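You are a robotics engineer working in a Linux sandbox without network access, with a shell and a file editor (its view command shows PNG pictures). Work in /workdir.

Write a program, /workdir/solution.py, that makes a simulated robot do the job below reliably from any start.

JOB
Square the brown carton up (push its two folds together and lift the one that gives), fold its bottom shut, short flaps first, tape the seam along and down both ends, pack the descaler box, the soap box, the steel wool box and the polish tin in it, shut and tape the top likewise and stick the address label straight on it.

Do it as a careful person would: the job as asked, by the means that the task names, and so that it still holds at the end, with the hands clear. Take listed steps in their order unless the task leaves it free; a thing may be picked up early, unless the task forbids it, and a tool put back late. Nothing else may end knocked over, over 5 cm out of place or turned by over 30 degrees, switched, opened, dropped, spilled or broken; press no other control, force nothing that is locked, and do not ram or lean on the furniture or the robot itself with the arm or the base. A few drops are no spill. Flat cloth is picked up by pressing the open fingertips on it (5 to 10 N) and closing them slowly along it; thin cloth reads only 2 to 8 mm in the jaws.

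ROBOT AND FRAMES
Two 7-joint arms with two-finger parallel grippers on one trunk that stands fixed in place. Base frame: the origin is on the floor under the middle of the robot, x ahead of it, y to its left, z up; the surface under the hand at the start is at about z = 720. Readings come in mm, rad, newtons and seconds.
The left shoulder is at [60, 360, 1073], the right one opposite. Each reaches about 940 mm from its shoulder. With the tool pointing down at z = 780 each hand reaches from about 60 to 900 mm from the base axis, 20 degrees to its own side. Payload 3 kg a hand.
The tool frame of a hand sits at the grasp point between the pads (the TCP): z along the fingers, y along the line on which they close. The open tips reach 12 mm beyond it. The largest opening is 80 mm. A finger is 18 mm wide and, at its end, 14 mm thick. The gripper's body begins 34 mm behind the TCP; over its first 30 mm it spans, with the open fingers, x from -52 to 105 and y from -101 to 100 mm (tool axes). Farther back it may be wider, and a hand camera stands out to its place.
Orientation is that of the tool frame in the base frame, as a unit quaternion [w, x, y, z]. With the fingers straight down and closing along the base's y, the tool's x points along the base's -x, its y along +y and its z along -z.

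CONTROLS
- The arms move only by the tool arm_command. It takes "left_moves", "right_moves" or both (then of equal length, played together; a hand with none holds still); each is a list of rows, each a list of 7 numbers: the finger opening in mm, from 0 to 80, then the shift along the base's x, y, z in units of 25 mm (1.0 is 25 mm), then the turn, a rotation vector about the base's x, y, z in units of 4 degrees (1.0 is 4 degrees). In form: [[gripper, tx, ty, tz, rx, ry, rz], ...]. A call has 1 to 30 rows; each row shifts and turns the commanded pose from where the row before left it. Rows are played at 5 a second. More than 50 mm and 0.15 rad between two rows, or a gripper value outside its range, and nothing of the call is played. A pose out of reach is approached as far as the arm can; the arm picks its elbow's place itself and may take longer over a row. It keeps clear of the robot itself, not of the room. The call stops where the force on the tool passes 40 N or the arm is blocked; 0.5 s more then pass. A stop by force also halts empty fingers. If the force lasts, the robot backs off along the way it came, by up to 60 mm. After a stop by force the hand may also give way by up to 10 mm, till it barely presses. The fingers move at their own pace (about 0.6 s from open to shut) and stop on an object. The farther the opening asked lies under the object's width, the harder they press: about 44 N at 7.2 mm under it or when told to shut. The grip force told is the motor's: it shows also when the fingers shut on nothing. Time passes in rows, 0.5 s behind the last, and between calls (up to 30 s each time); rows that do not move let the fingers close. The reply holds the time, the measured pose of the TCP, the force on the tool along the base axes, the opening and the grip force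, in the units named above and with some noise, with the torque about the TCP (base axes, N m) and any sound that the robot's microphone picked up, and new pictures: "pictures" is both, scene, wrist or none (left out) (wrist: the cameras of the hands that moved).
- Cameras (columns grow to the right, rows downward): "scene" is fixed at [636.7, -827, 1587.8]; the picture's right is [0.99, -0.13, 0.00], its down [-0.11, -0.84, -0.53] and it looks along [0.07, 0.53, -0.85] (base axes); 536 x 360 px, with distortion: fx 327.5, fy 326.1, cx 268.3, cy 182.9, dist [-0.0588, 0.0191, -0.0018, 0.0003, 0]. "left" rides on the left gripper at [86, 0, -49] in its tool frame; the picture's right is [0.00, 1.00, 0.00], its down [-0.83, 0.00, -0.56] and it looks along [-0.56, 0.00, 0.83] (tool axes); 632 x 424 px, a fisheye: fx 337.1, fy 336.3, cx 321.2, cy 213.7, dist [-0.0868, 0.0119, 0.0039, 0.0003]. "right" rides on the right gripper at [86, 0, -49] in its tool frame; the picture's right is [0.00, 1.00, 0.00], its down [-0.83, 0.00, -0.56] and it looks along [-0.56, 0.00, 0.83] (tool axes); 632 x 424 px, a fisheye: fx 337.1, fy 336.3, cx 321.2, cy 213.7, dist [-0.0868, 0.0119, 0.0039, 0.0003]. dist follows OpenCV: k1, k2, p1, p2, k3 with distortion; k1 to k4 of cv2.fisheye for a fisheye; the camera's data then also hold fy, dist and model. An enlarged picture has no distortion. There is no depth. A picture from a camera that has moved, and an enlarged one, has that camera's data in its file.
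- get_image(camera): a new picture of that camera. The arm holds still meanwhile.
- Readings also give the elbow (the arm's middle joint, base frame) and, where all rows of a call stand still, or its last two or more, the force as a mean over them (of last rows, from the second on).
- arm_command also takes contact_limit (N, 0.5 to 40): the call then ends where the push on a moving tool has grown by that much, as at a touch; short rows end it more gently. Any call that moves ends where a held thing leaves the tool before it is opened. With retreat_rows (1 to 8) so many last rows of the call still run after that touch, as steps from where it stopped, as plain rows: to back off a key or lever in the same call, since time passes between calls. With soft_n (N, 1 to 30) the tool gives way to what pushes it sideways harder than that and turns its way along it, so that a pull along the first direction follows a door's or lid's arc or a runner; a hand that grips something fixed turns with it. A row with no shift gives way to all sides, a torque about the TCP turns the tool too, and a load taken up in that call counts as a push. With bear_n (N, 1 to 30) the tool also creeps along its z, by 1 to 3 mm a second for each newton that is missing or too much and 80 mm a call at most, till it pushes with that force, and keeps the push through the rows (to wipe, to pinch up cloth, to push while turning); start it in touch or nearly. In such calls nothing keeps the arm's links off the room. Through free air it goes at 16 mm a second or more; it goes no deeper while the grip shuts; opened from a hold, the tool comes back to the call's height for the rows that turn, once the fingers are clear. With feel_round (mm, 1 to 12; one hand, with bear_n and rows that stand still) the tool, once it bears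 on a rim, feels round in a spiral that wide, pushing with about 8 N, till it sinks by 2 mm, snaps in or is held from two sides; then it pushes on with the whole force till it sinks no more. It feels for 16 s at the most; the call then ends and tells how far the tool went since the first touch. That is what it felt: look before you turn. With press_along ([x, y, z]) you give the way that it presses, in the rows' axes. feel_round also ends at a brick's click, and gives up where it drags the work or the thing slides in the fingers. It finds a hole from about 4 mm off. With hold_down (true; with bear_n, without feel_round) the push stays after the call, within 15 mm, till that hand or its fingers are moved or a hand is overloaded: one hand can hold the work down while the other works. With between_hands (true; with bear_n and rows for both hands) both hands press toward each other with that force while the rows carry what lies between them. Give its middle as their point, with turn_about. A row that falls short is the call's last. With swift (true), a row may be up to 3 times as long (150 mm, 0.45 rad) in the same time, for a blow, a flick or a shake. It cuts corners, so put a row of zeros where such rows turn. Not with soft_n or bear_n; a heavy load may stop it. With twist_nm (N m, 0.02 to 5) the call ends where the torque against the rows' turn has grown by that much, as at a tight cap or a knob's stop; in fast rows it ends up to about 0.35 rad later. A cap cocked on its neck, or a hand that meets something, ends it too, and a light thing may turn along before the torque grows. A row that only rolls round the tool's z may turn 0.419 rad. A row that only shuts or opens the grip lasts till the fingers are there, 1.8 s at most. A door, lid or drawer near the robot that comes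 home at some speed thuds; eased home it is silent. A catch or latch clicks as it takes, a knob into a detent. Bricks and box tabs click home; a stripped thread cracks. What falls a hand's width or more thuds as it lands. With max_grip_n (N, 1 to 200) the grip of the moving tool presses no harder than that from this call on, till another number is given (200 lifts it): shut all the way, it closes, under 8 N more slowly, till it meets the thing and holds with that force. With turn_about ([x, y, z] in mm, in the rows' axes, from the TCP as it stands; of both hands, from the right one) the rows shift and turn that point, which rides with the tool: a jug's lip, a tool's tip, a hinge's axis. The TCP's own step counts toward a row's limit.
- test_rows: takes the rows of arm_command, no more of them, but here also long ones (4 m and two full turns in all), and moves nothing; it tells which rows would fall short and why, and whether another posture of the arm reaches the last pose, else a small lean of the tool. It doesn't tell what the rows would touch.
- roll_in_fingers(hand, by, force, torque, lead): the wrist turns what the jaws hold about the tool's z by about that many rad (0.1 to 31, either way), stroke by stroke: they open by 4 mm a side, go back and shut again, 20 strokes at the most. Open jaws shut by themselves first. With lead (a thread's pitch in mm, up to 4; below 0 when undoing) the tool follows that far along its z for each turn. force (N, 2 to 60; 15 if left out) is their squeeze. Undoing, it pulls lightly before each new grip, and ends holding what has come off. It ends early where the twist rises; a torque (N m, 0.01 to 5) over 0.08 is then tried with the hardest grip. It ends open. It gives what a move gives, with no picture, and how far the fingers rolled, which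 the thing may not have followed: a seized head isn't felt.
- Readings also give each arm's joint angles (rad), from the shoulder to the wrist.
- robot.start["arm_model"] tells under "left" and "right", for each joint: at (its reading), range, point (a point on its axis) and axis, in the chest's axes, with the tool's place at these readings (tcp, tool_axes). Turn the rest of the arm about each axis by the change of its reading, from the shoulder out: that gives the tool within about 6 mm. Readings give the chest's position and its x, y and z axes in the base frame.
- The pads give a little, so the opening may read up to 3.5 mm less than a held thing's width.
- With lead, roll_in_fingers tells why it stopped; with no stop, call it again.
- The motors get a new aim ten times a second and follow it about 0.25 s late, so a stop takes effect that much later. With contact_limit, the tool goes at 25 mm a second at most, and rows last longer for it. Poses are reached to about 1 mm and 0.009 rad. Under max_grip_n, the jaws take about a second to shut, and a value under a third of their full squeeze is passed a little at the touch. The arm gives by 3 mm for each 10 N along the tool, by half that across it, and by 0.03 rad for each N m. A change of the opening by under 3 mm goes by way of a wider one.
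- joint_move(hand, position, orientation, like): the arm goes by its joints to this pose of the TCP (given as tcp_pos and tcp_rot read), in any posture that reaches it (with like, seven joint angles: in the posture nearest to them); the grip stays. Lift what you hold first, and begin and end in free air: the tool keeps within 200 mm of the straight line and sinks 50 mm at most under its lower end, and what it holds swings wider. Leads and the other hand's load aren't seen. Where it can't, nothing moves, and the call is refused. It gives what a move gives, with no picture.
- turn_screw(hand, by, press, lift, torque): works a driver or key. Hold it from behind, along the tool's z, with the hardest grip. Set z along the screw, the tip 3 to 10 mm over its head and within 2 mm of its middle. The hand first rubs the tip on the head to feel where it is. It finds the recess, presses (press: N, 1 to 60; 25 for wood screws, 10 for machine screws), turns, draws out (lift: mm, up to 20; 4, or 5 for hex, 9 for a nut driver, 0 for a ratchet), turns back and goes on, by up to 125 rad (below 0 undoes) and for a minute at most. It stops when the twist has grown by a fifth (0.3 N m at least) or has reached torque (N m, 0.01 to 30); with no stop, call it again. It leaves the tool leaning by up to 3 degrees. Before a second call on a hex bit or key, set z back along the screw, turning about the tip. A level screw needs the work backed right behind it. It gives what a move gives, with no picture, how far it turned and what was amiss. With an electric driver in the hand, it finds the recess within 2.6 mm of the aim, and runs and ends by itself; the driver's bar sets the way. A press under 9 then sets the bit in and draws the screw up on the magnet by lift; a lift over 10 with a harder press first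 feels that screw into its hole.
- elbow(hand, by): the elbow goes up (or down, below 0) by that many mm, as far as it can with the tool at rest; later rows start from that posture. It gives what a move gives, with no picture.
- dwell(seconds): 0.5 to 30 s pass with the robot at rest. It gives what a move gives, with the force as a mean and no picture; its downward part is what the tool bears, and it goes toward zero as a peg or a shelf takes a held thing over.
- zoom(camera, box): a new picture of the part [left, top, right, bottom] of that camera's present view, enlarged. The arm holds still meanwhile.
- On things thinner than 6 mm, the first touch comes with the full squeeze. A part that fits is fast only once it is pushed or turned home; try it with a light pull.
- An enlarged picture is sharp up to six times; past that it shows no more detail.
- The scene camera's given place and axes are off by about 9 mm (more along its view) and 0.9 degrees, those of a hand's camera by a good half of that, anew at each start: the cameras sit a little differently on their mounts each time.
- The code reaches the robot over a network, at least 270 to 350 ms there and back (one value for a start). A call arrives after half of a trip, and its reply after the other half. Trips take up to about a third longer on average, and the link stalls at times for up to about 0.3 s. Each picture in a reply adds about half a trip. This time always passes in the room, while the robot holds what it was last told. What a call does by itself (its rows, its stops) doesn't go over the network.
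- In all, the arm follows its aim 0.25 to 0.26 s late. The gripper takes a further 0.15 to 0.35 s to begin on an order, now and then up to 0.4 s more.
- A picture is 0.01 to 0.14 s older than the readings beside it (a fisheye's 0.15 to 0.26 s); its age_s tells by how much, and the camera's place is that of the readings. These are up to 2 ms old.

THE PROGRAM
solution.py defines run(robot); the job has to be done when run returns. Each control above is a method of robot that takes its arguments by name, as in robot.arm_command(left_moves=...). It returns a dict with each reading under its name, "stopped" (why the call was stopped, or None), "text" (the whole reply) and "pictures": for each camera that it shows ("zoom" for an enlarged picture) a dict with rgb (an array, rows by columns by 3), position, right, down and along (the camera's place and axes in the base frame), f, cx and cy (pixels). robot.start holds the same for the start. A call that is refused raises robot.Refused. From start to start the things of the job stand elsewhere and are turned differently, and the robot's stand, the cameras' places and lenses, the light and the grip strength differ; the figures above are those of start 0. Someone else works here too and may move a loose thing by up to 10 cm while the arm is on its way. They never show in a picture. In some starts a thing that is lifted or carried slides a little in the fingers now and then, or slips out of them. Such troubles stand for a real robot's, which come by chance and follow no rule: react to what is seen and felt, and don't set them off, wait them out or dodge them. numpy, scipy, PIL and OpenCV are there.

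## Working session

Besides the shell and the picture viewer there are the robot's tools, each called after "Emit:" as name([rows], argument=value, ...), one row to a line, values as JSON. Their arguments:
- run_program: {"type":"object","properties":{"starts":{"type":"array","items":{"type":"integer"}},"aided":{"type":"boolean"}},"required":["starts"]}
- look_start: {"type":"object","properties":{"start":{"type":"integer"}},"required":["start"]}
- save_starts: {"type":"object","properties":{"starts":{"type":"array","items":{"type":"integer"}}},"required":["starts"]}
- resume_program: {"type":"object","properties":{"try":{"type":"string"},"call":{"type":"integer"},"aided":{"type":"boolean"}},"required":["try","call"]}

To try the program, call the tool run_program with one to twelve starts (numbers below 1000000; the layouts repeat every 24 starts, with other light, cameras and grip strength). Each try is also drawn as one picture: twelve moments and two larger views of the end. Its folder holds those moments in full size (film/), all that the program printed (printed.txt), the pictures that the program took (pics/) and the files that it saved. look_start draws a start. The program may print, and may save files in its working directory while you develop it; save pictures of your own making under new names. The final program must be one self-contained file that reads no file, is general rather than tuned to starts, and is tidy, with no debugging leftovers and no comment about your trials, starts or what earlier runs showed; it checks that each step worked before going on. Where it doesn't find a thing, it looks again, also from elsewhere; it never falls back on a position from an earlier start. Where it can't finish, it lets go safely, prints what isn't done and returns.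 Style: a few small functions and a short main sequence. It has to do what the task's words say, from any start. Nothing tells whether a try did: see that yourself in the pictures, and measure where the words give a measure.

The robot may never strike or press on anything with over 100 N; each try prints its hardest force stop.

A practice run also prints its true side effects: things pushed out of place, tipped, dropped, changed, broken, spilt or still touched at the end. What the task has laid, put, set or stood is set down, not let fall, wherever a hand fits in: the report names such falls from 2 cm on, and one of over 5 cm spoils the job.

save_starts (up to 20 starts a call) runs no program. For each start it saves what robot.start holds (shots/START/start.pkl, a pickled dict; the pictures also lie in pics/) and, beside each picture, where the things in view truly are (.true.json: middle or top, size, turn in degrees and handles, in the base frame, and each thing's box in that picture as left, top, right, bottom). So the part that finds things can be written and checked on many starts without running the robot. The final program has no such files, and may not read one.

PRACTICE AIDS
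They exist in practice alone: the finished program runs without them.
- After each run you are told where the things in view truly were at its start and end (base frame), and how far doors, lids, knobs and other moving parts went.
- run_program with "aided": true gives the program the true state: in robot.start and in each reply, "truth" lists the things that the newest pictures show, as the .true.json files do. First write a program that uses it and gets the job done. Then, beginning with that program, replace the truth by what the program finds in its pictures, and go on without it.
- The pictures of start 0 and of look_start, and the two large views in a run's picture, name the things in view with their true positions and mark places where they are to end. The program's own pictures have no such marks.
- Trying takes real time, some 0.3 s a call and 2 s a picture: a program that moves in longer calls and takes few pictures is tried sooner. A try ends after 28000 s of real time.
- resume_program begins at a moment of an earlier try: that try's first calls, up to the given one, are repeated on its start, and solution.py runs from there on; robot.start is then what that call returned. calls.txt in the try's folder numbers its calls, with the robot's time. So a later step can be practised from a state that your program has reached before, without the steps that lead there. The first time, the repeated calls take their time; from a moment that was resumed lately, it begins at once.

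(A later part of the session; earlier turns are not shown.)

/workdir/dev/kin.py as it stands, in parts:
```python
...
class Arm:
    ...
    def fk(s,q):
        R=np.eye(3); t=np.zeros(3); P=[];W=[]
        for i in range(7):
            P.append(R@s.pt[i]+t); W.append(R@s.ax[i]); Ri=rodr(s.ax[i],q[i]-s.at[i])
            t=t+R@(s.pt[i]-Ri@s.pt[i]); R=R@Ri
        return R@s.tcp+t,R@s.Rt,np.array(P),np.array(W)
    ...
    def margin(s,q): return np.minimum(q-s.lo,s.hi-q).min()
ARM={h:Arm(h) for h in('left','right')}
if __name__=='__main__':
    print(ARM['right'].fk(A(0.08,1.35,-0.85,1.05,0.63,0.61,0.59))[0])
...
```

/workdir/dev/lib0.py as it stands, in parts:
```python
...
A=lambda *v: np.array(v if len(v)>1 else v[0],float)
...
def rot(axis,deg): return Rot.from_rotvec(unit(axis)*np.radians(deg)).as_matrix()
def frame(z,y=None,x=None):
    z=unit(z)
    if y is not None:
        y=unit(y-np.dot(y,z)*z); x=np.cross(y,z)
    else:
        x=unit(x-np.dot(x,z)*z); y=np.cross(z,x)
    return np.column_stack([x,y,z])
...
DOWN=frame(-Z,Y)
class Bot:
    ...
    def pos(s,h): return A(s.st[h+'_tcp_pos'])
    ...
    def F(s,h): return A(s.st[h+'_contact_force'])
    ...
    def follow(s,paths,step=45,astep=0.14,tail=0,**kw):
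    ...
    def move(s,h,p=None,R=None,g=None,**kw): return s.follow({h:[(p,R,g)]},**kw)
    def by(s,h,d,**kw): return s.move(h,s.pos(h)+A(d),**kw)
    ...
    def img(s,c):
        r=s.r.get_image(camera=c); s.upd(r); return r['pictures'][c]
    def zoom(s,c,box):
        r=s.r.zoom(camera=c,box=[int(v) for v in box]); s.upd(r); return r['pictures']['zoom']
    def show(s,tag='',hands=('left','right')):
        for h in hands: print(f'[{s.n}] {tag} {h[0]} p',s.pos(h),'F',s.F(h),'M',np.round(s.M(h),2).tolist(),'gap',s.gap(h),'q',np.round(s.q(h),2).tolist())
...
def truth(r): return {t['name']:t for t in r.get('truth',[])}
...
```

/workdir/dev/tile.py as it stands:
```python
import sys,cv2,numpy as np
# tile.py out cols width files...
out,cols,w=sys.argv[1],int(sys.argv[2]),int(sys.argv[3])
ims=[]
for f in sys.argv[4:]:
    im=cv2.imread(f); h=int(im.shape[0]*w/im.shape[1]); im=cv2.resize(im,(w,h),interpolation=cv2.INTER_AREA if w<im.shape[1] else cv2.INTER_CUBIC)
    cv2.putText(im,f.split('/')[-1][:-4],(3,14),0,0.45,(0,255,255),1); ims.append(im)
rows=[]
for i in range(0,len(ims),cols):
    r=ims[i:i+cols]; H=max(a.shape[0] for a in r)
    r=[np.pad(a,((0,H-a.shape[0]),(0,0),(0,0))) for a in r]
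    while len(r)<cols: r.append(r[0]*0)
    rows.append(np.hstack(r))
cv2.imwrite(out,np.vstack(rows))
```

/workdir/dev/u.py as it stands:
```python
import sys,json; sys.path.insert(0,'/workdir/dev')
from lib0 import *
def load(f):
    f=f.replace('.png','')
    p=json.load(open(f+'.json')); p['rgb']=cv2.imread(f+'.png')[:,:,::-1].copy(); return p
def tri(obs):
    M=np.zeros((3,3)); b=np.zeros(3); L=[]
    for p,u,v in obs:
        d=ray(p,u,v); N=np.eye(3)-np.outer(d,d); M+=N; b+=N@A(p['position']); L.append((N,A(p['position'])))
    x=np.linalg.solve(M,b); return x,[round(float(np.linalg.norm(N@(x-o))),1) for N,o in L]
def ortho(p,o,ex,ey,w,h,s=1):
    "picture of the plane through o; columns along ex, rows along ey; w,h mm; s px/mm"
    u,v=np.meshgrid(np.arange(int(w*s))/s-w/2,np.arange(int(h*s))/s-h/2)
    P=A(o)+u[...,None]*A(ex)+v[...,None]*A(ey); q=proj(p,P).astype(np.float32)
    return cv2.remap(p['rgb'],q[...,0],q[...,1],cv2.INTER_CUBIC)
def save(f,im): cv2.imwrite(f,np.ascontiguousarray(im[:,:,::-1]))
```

Emit:
resume_program(try="runs/008_start21", call=7, aided=true)

```text
start 21: the program ran to its end; ended at 42 s after 12 calls; force stops 1, the hardest at 42 N; side effects: none; picture: runs/009_start21/film.png
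truly, at the start (base frame, mm): brown carton middle [710.0, -250.0, 722.0], turned -90.0 degrees; descaler box middle [735.0, 70.0, 751.0], turned 0.0 degrees; brown carton inside top [665.0, -250.0, 808.0], turned -90.0 degrees; soap box middle [625.0, 70.0, 742.0], turned 0.0 degrees; steel wool box middle [735.0, -22.0, 747.0], turned 0.0 degrees; polish tin middle [625.0, -22.0, 741.0], turned -90.0 degrees; address label middle [884.0, 25.0, 795.0], turned -90.0 degrees; brown carton back bottom flap middle [616.0, -420.0, 732.0], turned to 0.0 degrees (shut 90.0, open 0.0); brown carton back wall middle [710.0, -420.0, 732.0], turned to 178.0 degrees (shut 90.0, open 0.0); grey board middle [680.0, 25.0, 723.0], turned -90.0 degrees; brown carton front bottom flap middle [616.0, -250.0, 722.0], turned to 0.0 degrees (shut 90.0, open 0.0); brown carton left bottom flap middle [620.0, -215.0, 729.0], turned to 0.0 degrees (shut 90.0, open 0.0); brown carton left wall middle [710.0, -215.0, 729.0], turned to 2.0 degrees (shut 90.0, open 0.0); brown carton back top flap middle [804.0, -420.0, 732.0], turned to 0.0 degrees (shut 90.0, open 0.0); orange t-shirt middle [678.0, 315.0, 751.0]; brown carton front top flap middle [804.0, -250.0, 722.0], turned to 0.0 degrees (shut 90.0, open 0.0)
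truly, at the end (base frame, mm): brown carton middle [598.0, -227.0, 722.0], turned -90.0 degrees; descaler box middle [735.0, 70.0, 751.0], turned 0.0 degrees; brown carton inside top [553.0, -227.0, 809.0], turned -90.0 degrees; soap box middle [625.0, 70.0, 742.0], turned 0.0 degrees; steel wool box middle [735.0, -22.0, 747.0], turned 0.0 degrees; polish tin middle [625.0, -22.0, 741.0], turned -90.0 degrees; address label middle [884.0, 25.0, 795.0], turned -90.0 degrees; brown carton left wall middle [598.0, -192.0, 729.0], turned to 2.0 degrees (shut 90.0, open 0.0); brown carton left bottom flap middle [508.0, -192.0, 729.0], turned to 0.2 degrees (shut 90.0, open 0.0); brown carton left top flap middle [688.0, -192.0, 728.0], turned to 0.2 degrees (shut 90.0, open 0.0); brown carton front bottom flap middle [504.0, -227.0, 722.0], turned to -0.1 degrees (shut 90.0, open 0.0); brown carton back wall middle [598.0, -397.0, 732.0], turned to 178.0 degrees (shut 90.0, open 0.0); grey board middle [680.0, 25.0, 723.0], turned -90.0 degrees; brown carton front top flap middle [692.0, -227.0, 722.0], turned to 0.2 degrees (shut 90.0, open 0.0); brown carton back bottom flap middle [504.0, -397.0, 731.0], turned to 0.5 degrees (shut 90.0, open 0.0); brown carton back top flap middle [691.0, -397.0, 731.0], turned to 0.3 degrees (shut 90.0, open 0.0)
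truly, parts that move: brown carton back bottom flap turns from 90 (shut) to 0 (open) degrees: 0 at the start, 0 to 0.5 on the way, 0.5 at the end; brown carton back wall turns from 90 (shut) to 0 (open) degrees: 178 at the start, 178 to 178 on the way, 178 at the end; brown carton front bottom flap turns from 90 (shut) to 0 (open) degrees: 0 at the start, -0.1 to 0.1 on the way, -0.1 at the end; brown carton left bottom flap turns from 90 (shut) to 0 (open) degrees: 0 at the start, 0 to 0.2 on the way, 0.2 at the end; brown carton left wall turns from 90 (shut) to 0 (open) degrees: 2 at the start, 2 to 2.1 on the way, 2 at the end; brown carton back top flap turns from 90 (shut) to 0 (open) degrees: 0 at the start, 0 to 0.3 on the way, 0.3 at the end; brown carton front top flap turns from 90 (shut) to 0 (open) degrees: 0 at the start, 0 to 0.2 on the way, 0.2 at the end; brown carton left top flap turns from 90 (shut) to 0 (open) degrees: 0 at the start, 0 to 0.2 on the way, 0.2 at the end
.06, 0.68, -0.22, 2.11, 0.37, 0.39, 0.99]
[6] push r p [ 591.4 -536.7  737.5] F [-0.2 -5.9 -0.8] M [-0.05, -0.01, 0.01] gap 0.3 q [-0.06, 0.67, -0.22, 2.11, 0.37, 0.39, 1.0]
[7] push r p [ 591.9 -536.1  737.4] F [ 0.6 -7.5  0.8] M [-0.08, 0.0, -0.01] gap 0.3 q [-0.06, 0.68, -0.22, 2.11, 0.37, 0.38, 1.0]
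[8] 6 l p [ 575.5 -108.6  734. ] F [0.7 8.1 2.1] M [0.05, 0.0, -0.04] gap 0.2 q [0.48, 0.99, 0.31, 1.51, -0.4, 0.71, -0.6]
[8] 6 r p [ 590.2 -535.4  747.6] F [ 0.7 -7.8 -1.5] M [-0.11, 0.02, 0.01] gap 0.3 q [-0.04, 0.65, -0.24, 2.13, 0.36, 0.4, 1.0]
   T: C@[595, -237, 725] yaw -90.0 tilt 1; C left wall=2; C left B=0; C back wall=178; C left T=0; C front B=0; C back B=0; C back T=0; C front T=0
[9] 12 l p [ 575.6 -107.9  733.9] F [-1.6  9.5  1.9] M [0.1, 0.0, 0.04] gap 0.2 q [0.48, 0.98, 0.31, 1.51, -0.4, 0.71, -0.6]
[9] 12 r p [ 593.5 -533.8  767. ] F [-0.1 -9.3  0.6] M [-0.12, -0.01, 0.0] gap 0.3 q [-0.02, 0.6, -0.26, 2.14, 0.34, 0.43, 1.02]
   T: C@[596, -236, 730] yaw -90.0 tilt 4; C left wall=2; C left B=0; C back wall=178; C left T=0; C front B=0; C back B=0; C back T=0; C front T=0
[10] 20 l p [ 576.  -105.8  733.9] F [-2.3 13.2  3.8] M [0.1, 0.02, -0.03] gap 0.2 q [0.47, 0.98, 0.31, 1.51, -0.4, 0.71, -0.61]
[10] 20 r p [ 591.8 -529.   789.3] F [  0.5 -14.3   1.3] M [-0.17, -0.03, 0.02] gap 0.3 q [0.01, 0.55, -0.29, 2.17, 0.32, 0.46, 1.05]
   T: C@[596, -234, 737] yaw -90.0 tilt 7; C left wall=2; C left B=0; C back wall=178; C left T=0; C front B=0; C back B=0; C back T=0; C front T=0
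[11] 30 l p [ 577.6 -100.6  733.7] F [-3.4 24.7  5.5] M [0.17, 0.0, -0.04] gap 0.2 q [0.47, 0.98, 0.3, 1.52, -0.4, 0.72, -0.61]
[11] 30 r p [ 592.4 -518.6  819.2] F [  0.7 -29.    5. ] M [-0.32, 0.02, 0.06] gap 0.3 q [0.06, 0.47, -0.32, 2.2, 0.27, 0.5, 1.11]
   T: C@[597, -227, 746] yaw -90.0 tilt 12; C left wall=2; C left B=0; C back wall=178; C left T=0; C front B=0; C back B=0; C back T=0; C front T=0
  STOP 12 stopped in row 6 (right hand): the force on the tool passed its limit at 42 N (the readings are from after the stop); the commanded pose is now the measured one
[12] 40 l p [578.4 -97.8 733.2] F [ 0.2 -0.2  1.3] M [0.02, 0.01, 0.01] gap 0.2 q [0.47, 0.98, 0.3, 1.52, -0.41, 0.72, -0.61]
[12] 40 r p [ 590.6 -511.2  832.9] F [-0.2  0.8  0.5] M [0.04, 0.0, -0.01] gap 13.4 q [0.09, 0.43, -0.35, 2.22, 0.25, 0.51, 1.14]
   T: C@[598, -227, 722] yaw -90.0 tilt 0; C left wall=2; C left B=0; C left T=0; C front B=-0; C back wall=178; C front T=0; C back B=0; C back T=0
```

```bash
cd /workdir; head -12 runs/009_start21/printed.txt; ls runs/009_start21/pics/*.png | tr '\n' ' '; python3 dev/tile.py view/a.png 2 700 $(ls runs/009_start21/pics/*_{left,right}.png | sort | head -4) $(ls runs/009_start21/pics/*_scene.png | tail -3 | head -2)
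```

```text
[2] down l p [ 574.1 -113.4  734.6] F [ 0.3 -0.6 -0.2] M [-0.01, 0.01, -0.02] gap 0.2 q [0.48, 0.99, 0.31, 1.5, -0.4, 0.71, -0.6]
[2] down r p [ 591.7 -564.3  737.4] F [ 0.1 -0.5  0.2] M [0.01, 0.02, -0.02] gap 0.3 q [-0.11, 0.69, -0.22, 2.08, 0.36, 0.41, 0.95]
  STOP 3 stopped in row 1 (right hand): the force on the tool changed by as much as was asked; the commanded pose now lies on the row's line, as far along as the tool got
[3] touch l p [ 574.8 -111.5  734.1] F [-0.4 -0.1 -0.1] M [0.02, -0.02, -0.02] gap 0.2 q [0.48, 0.99, 0.31, 1.5, -0.4, 0.71, -0.6]
[3] touch r p [ 591.5 -539.3  738.3] F [-0.8 -0.7  0.3] M [-0.02, -0.03, 0.0] gap 0.3 q [-0.06, 0.67, -0.22, 2.11, 0.37, 0.39, 0.99]
[4] push r p [ 590.6 -537.9  737.2] F [ 0.2 -3.7  1.3] M [-0.02, -0.01, 0.0] gap 0.3 q [-0.06, 0.67, -0.22, 2.11, 0.37, 0.39, 0.99]
[5] push r p [ 591.4 -537.5  737.5] F [ 0.1 -4.3 -0.4] M [-0.05, -0.02, 0.0] gap 0.3 q [-0.06, 0.68, -0.22, 2.11, 0.37, 0.39, 0.99]
[6] push r p [ 591.4 -536.7  737.5] F [-0.2 -5.9 -0.8] M [-0.05, -0.01, 0.01] gap 0.3 q [-0.06, 0.67, -0.22, 2.11, 0.37, 0.39, 1.0]
[7] push r p [ 591.9 -536.1  737.4] F [ 0.6 -7.5  0.8] M [-0.08, 0.0, -0.01] gap 0.3 q [-0.06, 0.68, -0.22, 2.11, 0.37, 0.38, 1.0]
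[8] 6 l p [ 575.5 -108.6  734. ] F [0.7 8.1 2.1] M [0.05, 0.0, -0.04] gap 0.2 q [0.48, 0.99, 0.31, 1.51, -0.4, 0.71, -0.6]
[8] 6 r p [ 590.2 -535.4  747.6] F [ 0.7 -7.8 -1.5] M [-0.11, 0.02, 0.01] gap 0.3 q [-0.04, 0.65, -0.24, 2.13, 0.36, 0.4, 1.0]
   T: C@[595, -237, 725] yaw -90.0 tilt 1; C left wall=2; C left B=0; C back wall=178; C left T=0; C front B=0; C back B=0; C back T=0; C front T=0
runs/009_start21/pics/010_right.png runs/009_start21/pics/010_scene.png runs/009_start21/pics/012_left.png runs/009_start21/pics/012_right.png runs/009_start21/pics/020_scene.png runs/009_start21/pics/021_right.png runs/009_start21/pics/021_scene.png runs/009_start21/pics/022_scene.png runs/009_start21/pics/023_scene.png runs/009_start21/pics/024_right.png runs/009_start21/pics/024_scene.png 
```

View /workdir/view/a.png

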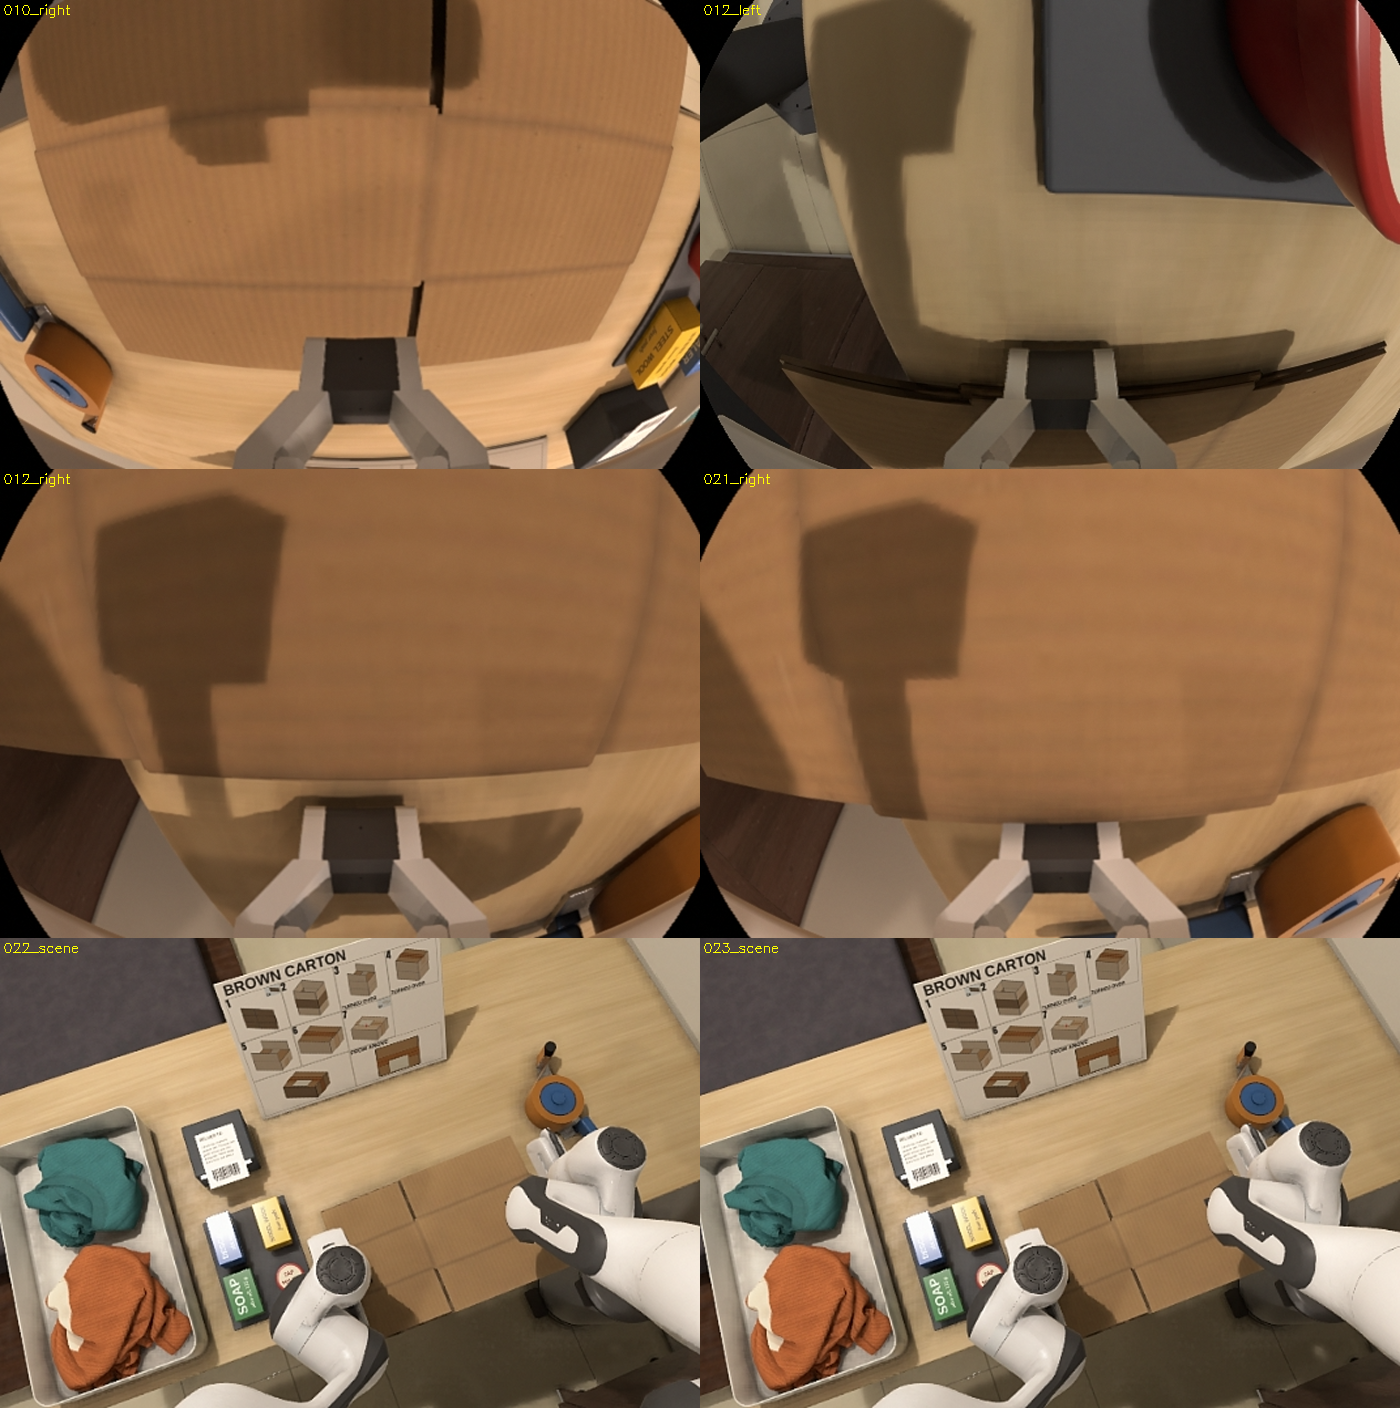

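```bash
cd /workdir; cat runs/009_start21/calls.txt | tr '\n' ';'; cat > dev/e1.py <<'E'
def run(robot):
    b=Bot(robot); h='right'; l='left'
    for i in range(14):
        b.by(h,(0,2,0),tail=2,pictures='scene'); print(i,b.pos(l),b.F(l),b.pos(h),b.F(h),[(t['now'],t['centre']) for n,t in truth(b.last).items() if 'left wall' in n])
        if b.F(h)[1]<-33: break
    for i in range(8):
        b.by(h,(0,0,2),tail=2,pictures='scene'); print(i,b.pos(l),b.F(l),b.pos(h),b.F(h),[(t['now'],t['centre']) for n,t in truth(b.last).items() if 'left wall' in n])
E
cat dev/lib0.py dev/e1.py > solution.py
```

```text
1 1.9 s arm_command;2 4.9 s arm_command;3 6.8 s arm_command;4 8.4 s dwell;5 10.7 s arm_command;6 12.9 s arm_command;7 15.1 s arm_command;8 18.7 s arm_command;9 21.1 s arm_command;10 23.8 s arm_command;11 25.2 s arm_command;12 26.7 s arm_command;13 28.1 s arm_command;14 29.5 s arm_command;15 31.4 s arm_command;16 33.7 s arm_command;17 36.7 s arm_command;18 39.7 s arm_command;19 41.9 s arm_command;
```

Emit:
resume_program(try="runs/009_start21", call=14, aided=true)

```text
start 21: the program ran to its end; ended at 61 s after 20 calls; force stops 0; side effects: parcel is still touched; parcel right is still touched; parcel back is still touched; parcel left is still touched; picture: runs/010_start21/film.png
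truly, at the start (base frame, mm): brown carton middle [710.0, -250.0, 722.0], turned -90.0 degrees; descaler box middle [735.0, 70.0, 751.0], turned 0.0 degrees; brown carton inside top [665.0, -250.0, 808.0], turned -90.0 degrees; soap box middle [625.0, 70.0, 742.0], turned 0.0 degrees; steel wool box middle [735.0, -22.0, 747.0], turned 0.0 degrees; polish tin middle [625.0, -22.0, 741.0], turned -90.0 degrees; address label middle [884.0, 25.0, 795.0], turned -90.0 degrees; brown carton back bottom flap middle [616.0, -420.0, 732.0], turned to 0.0 degrees (shut 90.0, open 0.0); brown carton back wall middle [710.0, -420.0, 732.0], turned to 178.0 degrees (shut 90.0, open 0.0); grey board middle [680.0, 25.0, 723.0], turned -90.0 degrees; brown carton front bottom flap middle [616.0, -250.0, 722.0], turned to 0.0 degrees (shut 90.0, open 0.0); brown carton left bottom flap middle [620.0, -215.0, 729.0], turned to 0.0 degrees (shut 90.0, open 0.0); brown carton left wall middle [710.0, -215.0, 729.0], turned to 2.0 degrees (shut 90.0, open 0.0); brown carton back top flap middle [804.0, -420.0, 732.0], turned to 0.0 degrees (shut 90.0, open 0.0); orange t-shirt middle [678.0, 315.0, 751.0]; brown carton front top flap middle [804.0, -250.0, 722.0], turned to 0.0 degrees (shut 90.0, open 0.0)
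truly, at the end (base frame, mm): brown carton middle [597.0, -226.0, 722.0], turned -91.0 degrees; descaler box middle [735.0, 70.0, 751.0], turned 0.0 degrees; brown carton inside top [553.0, -226.0, 808.0], turned -91.0 degrees; soap box middle [625.0, 70.0, 742.0], turned 0.0 degrees; steel wool box middle [735.0, -22.0, 747.0], turned 0.0 degrees; polish tin middle [625.0, -22.0, 741.0], turned -90.0 degrees; address label middle [884.0, 25.0, 795.0], turned -90.0 degrees; brown carton left wall middle [598.0, -190.0, 737.0], turned to 7.5 degrees (shut 90.0, open 0.0); brown carton left bottom flap middle [508.0, -189.0, 737.0], turned to 0.0 degrees (shut 90.0, open 0.0); brown carton back wall middle [595.0, -395.0, 748.0], turned to 172.5 degrees (shut 90.0, open 0.0); brown carton left top flap middle [687.0, -191.0, 737.0], turned to 0.0 degrees (shut 90.0, open 0.0); brown carton front bottom flap middle [503.0, -225.0, 722.0], turned to 0.1 degrees (shut 90.0, open 0.0); brown carton back bottom flap middle [502.0, -394.0, 748.0], turned to 0.0 degrees (shut 90.0, open 0.0); grey board middle [680.0, 25.0, 723.0], turned -90.0 degrees; brown carton back top flap middle [689.0, -396.0, 748.0], turned to 0.0 degrees (shut 90.0, open 0.0); brown carton front top flap middle [691.0, -227.0, 722.0], turned to 0.0 degrees (shut 90.0, open 0.0)
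truly, parts that move: brown carton back bottom flap turns from 90 (shut) to 0 (open) degrees: 0 at the start, 0 to 0 on the way, 0 at the end; brown carton back wall turns from 90 (shut) to 0 (open) degrees: 178 at the start, 172.5 to 178 on the way, 172.5 at the end; brown carton front bottom flap turns from 90 (shut) to 0 (open) degrees: 0 at the start, 0 to 0.1 on the way, 0.1 at the end; brown carton left bottom flap turns from 90 (shut) to 0 (open) degrees: 0 at the start, 0 to 0 on the way, 0 at the end; brown carton left wall turns from 90 (shut) to 0 (open) degrees: 2 at the start, 2 to 7.5 on the way, 7.5 at the end; brown carton back top flap turns from 90 (shut) to 0 (open) degrees: 0 at the start, 0 to 0 on the way, 0 at the end; brown carton front top flap turns from 90 (shut) to 0 (open) degrees: 0 at the start, 0 to 0 on the way, 0 at the end; brown carton left top flap turns from 90 (shut) to 0 (open) degrees: 0 at the start, 0 to 0 on the way, 0 at the end
0 [ 575.5 -107.6  734.3] [-0.6  8.5  1.7] [ 591.2 -535.   737.3] [  0.3 -10.4   0.8] [(2.0, [595.0, -201.0, 729.0])]
1 [ 575.9 -106.8  734.1] [-0.4  9.9  1.8] [ 591.4 -534.4  737.1] [  0.6 -12.7   0.6] [(2.0, [595.0, -200.0, 729.0])]
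2 [ 576.1 -106.3  734. ] [-0.9 11.9  2.5] [ 591.5 -533.4  737.3] [ -0.1 -15.    0.6] [(2.0, [595.0, -200.0, 729.0])]
3 [ 576.4 -105.1  734. ] [-1.9 14.2  3.3] [ 591.4 -532.2  737.3] [ -0.5 -15.6  -1.1] [(2.0, [596.0, -199.0, 729.0])]
4 [ 576.6 -104.5  734.1] [-2.  15.7  3.5] [ 591.3 -531.5  737.4] [  0.5 -18.6  -0.1] [(2.0, [596.0, -198.0, 729.0])]
5 [ 576.9 -103.7  734.1] [-1.7 18.   4.2] [ 590.7 -530.6  737.1] [  0.  -21.2   1.9] [(2.0, [596.0, -197.0, 729.0])]
6 [ 577.2 -102.6  733.9] [-2.5 20.5  4.4] [ 590.5 -529.9  737.2] [  0.8 -22.9   2.4] [(2.0, [596.0, -196.0, 729.0])]
7 [ 577.4 -102.2  734.1] [-1.5 22.2  6.1] [ 591.2 -529.   737.3] [  1.9 -24.    1.3] [(2.0, [597.0, -196.0, 729.0])]
8 [ 578.  -101.   734.1] [-2.1 24.7  5.9] [ 591.5 -527.9  737.5] [  0.4 -26.9   0.7] [(2.0, [597.0, -194.0, 729.0])]
9 [ 578.2 -100.1  733.9] [-2.4 26.   6.7] [ 591.1 -526.9  737.3] [  0.7 -29.6   0.3] [(2.0, [597.0, -193.0, 729.0])]
10 [578.2 -99.2 733.9] [-1.9 27.7  6.4] [ 591.  -526.4  737.2] [  0.8 -31.    0.1] [(2.0, [597.0, -193.0, 729.0])]
11 [578.7 -97.9 733.8] [-2.1 30.   8.9] [ 590.6 -524.8  737.5] [  1.1 -33.6   0.1] [(2.1, [597.0, -191.0, 729.0])]
0 [578.8 -97.6 733.8] [-1.9 31.7  7.9] [ 590.  -524.6  739.8] [  0.9 -33.6   0.8] [(2.8, [597.0, -191.0, 730.0])]
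1 [578.8 -97.5 733.8] [-1.8 31.5  8.3] [ 590.7 -524.1  742.2] [  1.1 -32.    0.5] [(3.7, [598.0, -191.0, 731.0])]
2 [578.8 -97.4 733.8] [-2.  30.8  7.5] [ 590.7 -524.   744.2] [  0.4 -31.3   0.9] [(4.3, [598.0, -191.0, 732.0])]
3 [578.8 -97.4 733.7] [-2.4 32.   7.5] [ 590.7 -523.9  745.7] [  1.5 -30.8   0.5] [(4.8, [598.0, -191.0, 733.0])]
4 [578.9 -97.5 733.7] [-2.  31.1  8.9] [ 590.3 -523.7  748.3] [  1.5 -31.    1.5] [(5.7, [598.0, -190.0, 734.0])]
5 [578.9 -97.5 733.7] [-1.8 31.4  8.9] [ 590.1 -523.5  749.9] [  1.9 -29.7   2.3] [(6.3, [598.0, -190.0, 735.0])]
6 [578.9 -97.5 733.7] [-2.7 30.6  7.7] [ 590.  -523.6  751.9] [  0.4 -29.6   1.6] [(7.0, [598.0, -190.0, 736.0])]
7 [578.9 -97.6 733.7] [-1.9 29.9  7. ] [ 589.8 -523.2  753.7] [  1.8 -30.3   2.4] [(7.5, [598.0, -190.0, 737.0])]
```

```bash
cd /workdir; cat > dev/e1.py <<'E'
def ang(b): return [(t['now'],t['centre']) for n,t in truth(b.last).items() if 'left wall' in n]
def run(robot):
    b=Bot(robot); h='right'; l='left'
    P=lambda a:A(591,-535-170*(np.cos(np.radians(a))-1),737.3+170*(np.sin(np.radians(a))-.035))
    b.by(h,(0,-14,6),step=3,tail=2,pictures='scene'); print(b.pos(l),b.F(l),b.pos(h),b.F(h),ang(b))
    for a in (14,20,28,36,44,52,60):
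        b.move(h,P(a)+A(0,0 if a>14 else 3,0),step=5,tail=5,pictures='scene'); print(a,b.pos(l),b.F(l),b.pos(h),b.F(h),ang(b))
    b.img(l); b.img(h)
    for a in (52,44,36,28,20):
        b.move(h,P(a),step=5,tail=5,pictures='scene'); print(a,b.pos(l),b.F(l),b.pos(h),b.F(h),ang(b))
    b.by(h,(0,-20,0),tail=5,pictures='scene'); print(ang(b))
E
cat dev/lib0.py dev/e1.py > solution.py
```

```text
(no output)
```

Emit:
resume_program(try="runs/010_start21", call=34, aided=true)

```text
start 21: the program ran to its end; ended at 102 s after 16 calls; force stops 0; side effects: none; picture: runs/011_start21/film.png
truly, at the start (base frame, mm): brown carton middle [710.0, -250.0, 722.0], turned -90.0 degrees; descaler box middle [735.0, 70.0, 751.0], turned 0.0 degrees; brown carton inside top [665.0, -250.0, 808.0], turned -90.0 degrees; soap box middle [625.0, 70.0, 742.0], turned 0.0 degrees; steel wool box middle [735.0, -22.0, 747.0], turned 0.0 degrees; polish tin middle [625.0, -22.0, 741.0], turned -90.0 degrees; address label middle [884.0, 25.0, 795.0], turned -90.0 degrees; brown carton back bottom flap middle [616.0, -420.0, 732.0], turned to 0.0 degrees (shut 90.0, open 0.0); brown carton back wall middle [710.0, -420.0, 732.0], turned to 178.0 degrees (shut 90.0, open 0.0); grey board middle [680.0, 25.0, 723.0], turned -90.0 degrees; brown carton front bottom flap middle [616.0, -250.0, 722.0], turned to 0.0 degrees (shut 90.0, open 0.0); brown carton left bottom flap middle [620.0, -215.0, 729.0], turned to 0.0 degrees (shut 90.0, open 0.0); brown carton left wall middle [710.0, -215.0, 729.0], turned to 2.0 degrees (shut 90.0, open 0.0); brown carton back top flap middle [804.0, -420.0, 732.0], turned to 0.0 degrees (shut 90.0, open 0.0);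 orange t-shirt middle [678.0, 315.0, 751.0]; brown carton front top flap middle [804.0, -250.0, 722.0], turned to 0.0 degrees (shut 90.0, open 0.0)
truly, at the end (base frame, mm): brown carton middle [595.0, -241.0, 722.0], turned -90.0 degrees; descaler box middle [735.0, 70.0, 751.0], turned 0.0 degrees; brown carton inside top [550.0, -242.0, 808.0], turned -90.0 degrees; soap box middle [625.0, 70.0, 742.0], turned 0.0 degrees; steel wool box middle [735.0, -22.0, 747.0], turned 0.0 degrees; polish tin middle [625.0, -22.0, 741.0], turned -90.0 degrees; address label middle [884.0, 25.0, 795.0], turned -90.0 degrees; brown carton left wall middle [594.0, -201.0, 753.0], turned to 18.8 degrees (shut 90.0, open 0.0); brown carton left bottom flap middle [505.0, -202.0, 753.0], turned to 0.0 degrees (shut 90.0, open 0.0); brown carton back wall middle [596.0, -402.0, 780.0], turned to 161.2 degrees (shut 90.0, open 0.0); brown carton left top flap middle [684.0, -201.0, 753.0], turned to 0.0 degrees (shut 90.0, open 0.0); brown carton front bottom flap middle [501.0, -242.0, 722.0], turned to 0.1 degrees (shut 90.0, open 0.0); brown carton back bottom flap middle [502.0, -403.0, 780.0], turned to 0.0 degrees (shut 90.0, open 0.0); grey board middle [680.0, 25.0, 723.0], turned -90.0 degrees; brown carton front top flap middle [689.0, -241.0, 722.0], turned to 0.0 degrees (shut 90.0, open 0.0); brown carton back top flap middle [690.0, -402.0, 780.0], turned to 0.0 degrees (shut 90.0, open 0.0)
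truly, parts that move: brown carton back bottom flap turns from 90 (shut) to 0 (open) degrees: 0 at the start, 0 to 0 on the way, 0 at the end; brown carton back wall turns from 90 (shut) to 0 (open) degrees: 178 at the start, 114.9 to 178 on the way, 161.2 at the end; brown carton front bottom flap turns from 90 (shut) to 0 (open) degrees: 0 at the start, 0 to 0.1 on the way, 0.1 at the end; brown carton left bottom flap turns from 90 (shut) to 0 (open) degrees: 0 at the start, 0 to 0 on the way, 0 at the end; brown carton left wall turns from 90 (shut) to 0 (open) degrees: 2 at the start, 2 to 65.1 on the way, 18.8 at the end; brown carton back top flap turns from 90 (shut) to 0 (open) degrees: 0 at the start, 0 to 0 on the way, 0 at the end; brown carton front top flap turns from 90 (shut) to 0 (open) degrees: 0 at the start, 0 to 0 on the way, 0 at the end; brown carton left top flap turns from 90 (shut) to 0 (open) degrees: 0 at the start, 0 to 0 on the way, 0 at the end
[ 577.2 -103.9  734.1] [-0.3 17.   2.5] [ 591.8 -529.3  759.9] [ -0.2 -15.1   1.1] [(9.7, [597.0, -196.0, 740.0])]
14 [ 577. -104.  734.] [-0.3 16.8  2.4] [ 590.  -527.6  771.1] [  0.7 -16.2   1.7] [(13.6, [596.0, -195.0, 745.0])]
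20 [ 576.8 -104.8  733.5] [-0.8 15.1  2.9] [ 590.6 -523.1  790.6] [ -0.4 -13.    2.7] [(20.4, [596.0, -193.0, 755.0])]
28 [ 576.6 -105.2  733.4] [-0.2 13.7  1.4] [ 592.3 -515.   810.2] [  0.6 -11.6   4.3] [(27.9, [596.0, -189.0, 765.0])]
36 [ 576.1 -105.8  733.2] [ 0.4 12.4  1. ] [ 591.3 -501.7  833.3] [ 0.7 -9.3  4.6] [(37.3, [596.0, -182.0, 777.0])]
44 [ 575.3 -107.5  733.2] [ 0.5  7.8 -0.3] [ 591.1 -484.8  847.8] [ 0.6 -6.8  5.1] [(47.2, [595.0, -174.0, 787.0])]
52 [ 576.2 -107.9  735.8] [-1.7  9.9  5. ] [ 590.6 -470.5  863.5] [ 0.1 -7.9  0.5] [(54.2, [595.0, -168.0, 794.0])]
60 [ 578.2 -107.3  740.3] [-1.3 17.  12.2] [ 589.6 -452.1  879.4] [  0.  -10.9   1.3] [(65.0, [597.0, -163.0, 802.0])]
52 [ 577.  -110.5  737.8] [0.7 3.8 6.5] [ 592.1 -468.1  867.7] [-0.6 -8.1  7.1] [(59.1, [597.0, -171.0, 798.0])]
44 [ 574.3 -111.   733.8] [-0.5  1.1  0.1] [ 590.6 -484.8  846.8] [ 0.1 -2.1 -0.8] [(49.1, [595.0, -176.0, 789.0])]
36 [ 574.4 -111.3  733.9] [ 0.5 -0.4  0.2] [ 590.3 -501.6  831. ] [-0.2 -1.2 -0.3] [(40.8, [595.0, -185.0, 781.0])]
28 [ 574.4 -110.8  733.8] [ 0.6  2.6 -0.2] [ 591.3 -515.3  810.7] [-0.8 -2.6  0.5] [(32.2, [595.0, -192.0, 771.0])]
20 [ 574.7 -110.7  734.2] [-0.2  3.4  0.6] [ 591.3 -524.7  790. ] [-0.2 -4.9  1.2] [(24.5, [595.0, -196.0, 761.0])]
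[(18.8, [594.0, -201.0, 753.0])]
```

```bash
cd /workdir; cat >> dev/kin.py <<'E'
from scipy.optimize import least_squares
def _solve(s,p,R,q0,w=0.02,near=0):
    mid=(s.lo+s.hi)/2; half=(s.hi-s.lo)/2; q0=np.clip(q0,s.lo+1e-3,s.hi-1e-3)
    def f(q):
        x,Rx,P,W=s.fk(q); return np.r_[(x-A(p))/300,Rot.from_matrix(Rx@R.T).as_rotvec(),w*((q-mid)/half)**5*0.3,near*(q-q0)]
    def j(q):
        x,Rx,P,W=s.fk(q); return np.vstack([np.cross(W,x-P).T/300,W.T,np.diag(w*1.5*((q-mid)/half)**4/half),near*np.eye(7)])
    r=least_squares(f,q0,j,bounds=(s.lo,s.hi),max_nfev=60); e=r.fun
    return r.x,300*(np.linalg.norm(e[:3])+np.linalg.norm(e[3:6]))
def sols(h,p,R,n=12):
    s=ARM[h]; rng=np.random.default_rng(0); out=[]
    for i in range(n):
        q0=s.at+(rng.normal(size=7)*A(.5,.3,.8,.3,1.5,.8,1.5) if i else 0); q,e=_solve(s,p,R,q0)
        if e<3 and all(np.abs(q-o).max()>.7 for o in out): out.append(q)
    return out
def track(h,poses,q):
    out=[]
    for p,R in poses:
        q,e=_solve(ARM[h],p,R,q,near=0.004); out.append((q,e))
    return out
def ps(h,p,R,tag=''):
    S=sols(h,p,R); print(tag,h,A(p),'NONE' if not S else '')
    for q in S: print('     ',np.round(q,2).tolist(),'margin %.2f'%ARM[h].margin(q),'elbow',ARM[h].fk(q)[2][3])
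E
python3 - <<'E'
import re
s=open('/workdir/dev/kin.py').read()
a=s.index("if __name__"); b=s.index("from scipy.optimize")
open('/workdir/dev/kin.py','w').write(s[:a]+s[b:])
E
python3 -c "
import sys; sys.path.insert(0,'dev')
from kin import *
for y in (-180,-320):
 for yaw in (0,-20,-40):
  for cam in (1,-1):
    z=rot(Z,yaw)@X; ps('left',(475,y,722),frame(z,x=cam*np.cross(Z,z)),f'yaw {yaw} cam{cam}')
"
cat > dev/e1.py <<'E'
def run(robot):
    b=Bot(robot); h='right'; l='left'
    b.follow({h:[((480,-250,1000),frame(Y,x=Z),80)],l:[((480,20,1000),DOWN,40)]})
    b.zoom(h,[120,20,520,420])
    b.move(l,R=rot(Z,-90)@DOWN);  b.zoom(h,[120,20,520,420])
    b.move(l,(480,-40,980),rot(Z,0)@DOWN);  b.zoom(h,[120,20,520,420])
    b.show()
E
cat dev/lib0.py dev/e1.py > solution.py
```

```text
yaw 0 cam1 left [ 475. -180.  722.] 
      [1.31, 1.17, -0.15, 1.58, -1.82, 1.32, 1.22] margin 0.56 elbow [ 154.2   51.2 1122.4]
yaw 0 cam-1 left [ 475. -180.  722.] 
      [1.36, 1.18, -0.21, 1.57, -1.77, 1.28, -1.91] margin 0.55 elbow [ 143.3   47.7 1120.3]
yaw -20 cam1 left [ 475. -180.  722.] 
      [1.37, 1.11, -0.27, 1.76, -2.19, 1.2, 1.48] margin 0.60 elbow [ 144.2   52.3 1143.1]
      [0.03, 1.7, 0.96, 1.83, 2.86, 1.64, 0.54] margin 0.00 elbow [365.2 282.1 986.8]
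yaw -20 cam-1 left [ 475. -180.  722.] 
      [0.03, 1.7, 0.96, 1.83, 2.86, 1.64, -2.6] margin 0.00 elbow [365.2 282.1 986.8]
yaw -40 cam1 left [ 475. -180.  722.] 
      [1.42, 1.11, -0.39, 1.86, -2.6, 1.21, 1.76] margin 0.27 elbow [ 137.6   51.2 1145.6]
      [-0.01, 1.52, 0.86, 1.88, 2.72, 1.3, 0.72] margin 0.14 elbow [ 379.1  301.  1036. ]
yaw -40 cam-1 left [ 475. -180.  722.] 
      [-0.01, 1.52, 0.86, 1.88, 2.72, 1.3, -2.42] margin 0.14 elbow [ 379.1  300.6 1036.4]
yaw 0 cam1 left [ 475. -320.  722.] 
      [1.25, 1.58, -0.01, 0.74, -1.78, 1.33, 0.78] margin 0.14 elbow [159.8  61.3 986.4]
yaw 0 cam-1 left [ 475. -320.  722.] 
      [1.25, 1.58, -0.02, 0.74, -1.78, 1.33, -2.36] margin 0.14 elbow [159.7  61.3 986.4]
yaw -20 cam1 left [ 475. -320.  722.] 
      [1.33, 1.36, -0.22, 1.16, -2.03, 1.06, 1.14] margin 0.37 elbow [ 156.    48.1 1059.8]
yaw -20 cam-1 left [ 475. -320.  722.] NONE
yaw -40 cam1 left [ 475. -320.  722.] 
      [1.43, 1.33, -0.43, 1.3, -2.39, 0.91, 1.55] margin 0.39 elbow [ 138.5   43.  1074.5]
      [0.36, 1.65, 0.94, 1.36, 2.86, 1.14, 0.7] margin 0.00 elbow [ 327.4  186.9 1000.9]
yaw -40 cam-1 left [ 475. -320.  722.] 
      [0.36, 1.65, 0.94, 1.36, 2.86, 1.14, -2.44] margin 0.00 elbow [ 327.4  186.9 1001. ]
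```

Emit:
run_program(starts=[21])

```text
start 21: the program ran to its end; ended at 12 s after 6 calls; force stops 0; side effects: none; picture: runs/012_start21/film.png
truly, at the start (base frame, mm): brown carton middle [710.0, -250.0, 722.0], turned -90.0 degrees; descaler box middle [735.0, 70.0, 751.0], turned 0.0 degrees; brown carton inside top [665.0, -250.0, 808.0], turned -90.0 degrees; soap box middle [625.0, 70.0, 742.0], turned 0.0 degrees; steel wool box middle [735.0, -22.0, 747.0], turned 0.0 degrees; polish tin middle [625.0, -22.0, 741.0], turned -90.0 degrees; address label middle [884.0, 25.0, 795.0], turned -90.0 degrees; brown carton back bottom flap middle [616.0, -420.0, 732.0], turned to 0.0 degrees (shut 90.0, open 0.0); brown carton back wall middle [710.0, -420.0, 732.0], turned to 178.0 degrees (shut 90.0, open 0.0); grey board middle [680.0, 25.0, 723.0], turned -90.0 degrees; brown carton front bottom flap middle [616.0, -250.0, 722.0], turned to 0.0 degrees (shut 90.0, open 0.0); brown carton left bottom flap middle [620.0, -215.0, 729.0], turned to 0.0 degrees (shut 90.0, open 0.0); brown carton left wall middle [710.0, -215.0, 729.0], turned to 2.0 degrees (shut 90.0, open 0.0); brown carton back top flap middle [804.0, -420.0, 732.0], turned to 0.0 degrees (shut 90.0, open 0.0); orange t-shirt middle [678.0, 315.0, 751.0]; brown carton front top flap middle [804.0, -250.0, 722.0], turned to 0.0 degrees (shut 90.0, open 0.0)
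truly, at the end (base frame, mm): brown carton middle [710.0, -250.0, 722.0], turned -90.0 degrees; descaler box middle [735.0, 70.0, 751.0], turned 0.0 degrees; brown carton inside top [665.0, -250.0, 808.0], turned -90.0 degrees; soap box middle [625.0, 70.0, 742.0], turned 0.0 degrees; steel wool box middle [735.0, -22.0, 747.0], turned 0.0 degrees; polish tin middle [625.0, -22.0, 741.0], turned -90.0 degrees; address label middle [884.0, 25.0, 795.0], turned -90.0 degrees; brown carton left bottom flap middle [620.0, -215.0, 729.0], turned to 0.0 degrees (shut 90.0, open 0.0); brown carton front bottom flap middle [616.0, -250.0, 722.0], turned to 0.0 degrees (shut 90.0, open 0.0); grey board middle [680.0, 25.0, 723.0], turned -90.0 degrees; brown carton back bottom flap middle [616.0, -420.0, 732.0], turned to 0.0 degrees (shut 90.0, open 0.0); brown carton left wall middle [710.0, -215.0, 729.0], turned to 2.0 degrees (shut 90.0, open 0.0); brown carton back wall middle [710.0, -420.0, 732.0], turned to 178.0 degrees (shut 90.0, open 0.0); brown carton left top flap middle [800.0, -215.0, 729.0], turned to 0.0 degrees (shut 90.0, open 0.0); brown carton front top flap middle [804.0, -250.0, 722.0], turned to 0.0 degrees (shut 90.0, open 0.0)
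truly, parts that move: brown carton back bottom flap turns from 90 (shut) to 0 (open) degrees: 0 at the start, 0 to 0 on the way, 0 at the end; brown carton back wall turns from 90 (shut) to 0 (open) degrees: 178 at the start, 178 to 178 on the way, 178 at the end; brown carton front bottom flap turns from 90 (shut) to 0 (open) degrees: 0 at the start, 0 to 0 on the way, 0 at the end; brown carton left bottom flap turns from 90 (shut) to 0 (open) degrees: 0 at the start, 0 to 0 on the way, 0 at the end; brown carton left wall turns from 90 (shut) to 0 (open) degrees: 2 at the start, 2 to 2 on the way, 2 at the end; brown carton back top flap turns from 90 (shut) to 0 (open) degrees: 0 at the start, 0 to 0 on the way, 0 at the end; brown carton front top flap turns from 90 (shut) to 0 (open) degrees: 0 at the start, 0 to 0 on the way, 0 at the end; brown carton left top flap turns from 90 (shut) to 0 (open) degrees: 0 at the start, 0 to 0 on the way, 0 at the end
[6]  l p [479.7 -40.4 981. ] F [0.1 0.7 0.9] M [0.02, 0.02, -0.03] gap 40.2 q [0.57, 0.2, 0.2, 2.06, -0.06, 0.88, 0.81]
[6]  r p [ 479.2 -250.1  999.4] F [ 0.3 -0.7  1. ] M [-0.03, 0.02, -0.04] gap 80.1 q [-0.2, 0.16, -0.05, 2.48, 1.35, 1.7, 0.49]
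```

```bash
cd /workdir; python3 -c "
import sys,glob; sys.path.insert(0,'dev')
from u import *
f=sorted(glob.glob('runs/012_start21/pics/*zoom.png')); ims=[]
for a,c in zip(f,((480,20,1000),(480,20,1000),(480,-40,980))):
  im=ortho(load(a),A(c)+A(0,0,50),X,-Z,280,240,2.2).copy()
  for i in range(-140,141,20): cv2.line(im,(int((i+140)*2.2),0),(int((i+140)*2.2),600),(255,255,0) if i else (255,0,0),1)
  for i in range(-60,180,20): cv2.line(im,(0,int((170-i)*2.2)),(700,int((170-i)*2.2)),(255,255,0) if i else (255,0,0),1)
  ims.append(im)
save('view/a.png',np.hstack(ims))
"
```

```text
(no output)
```

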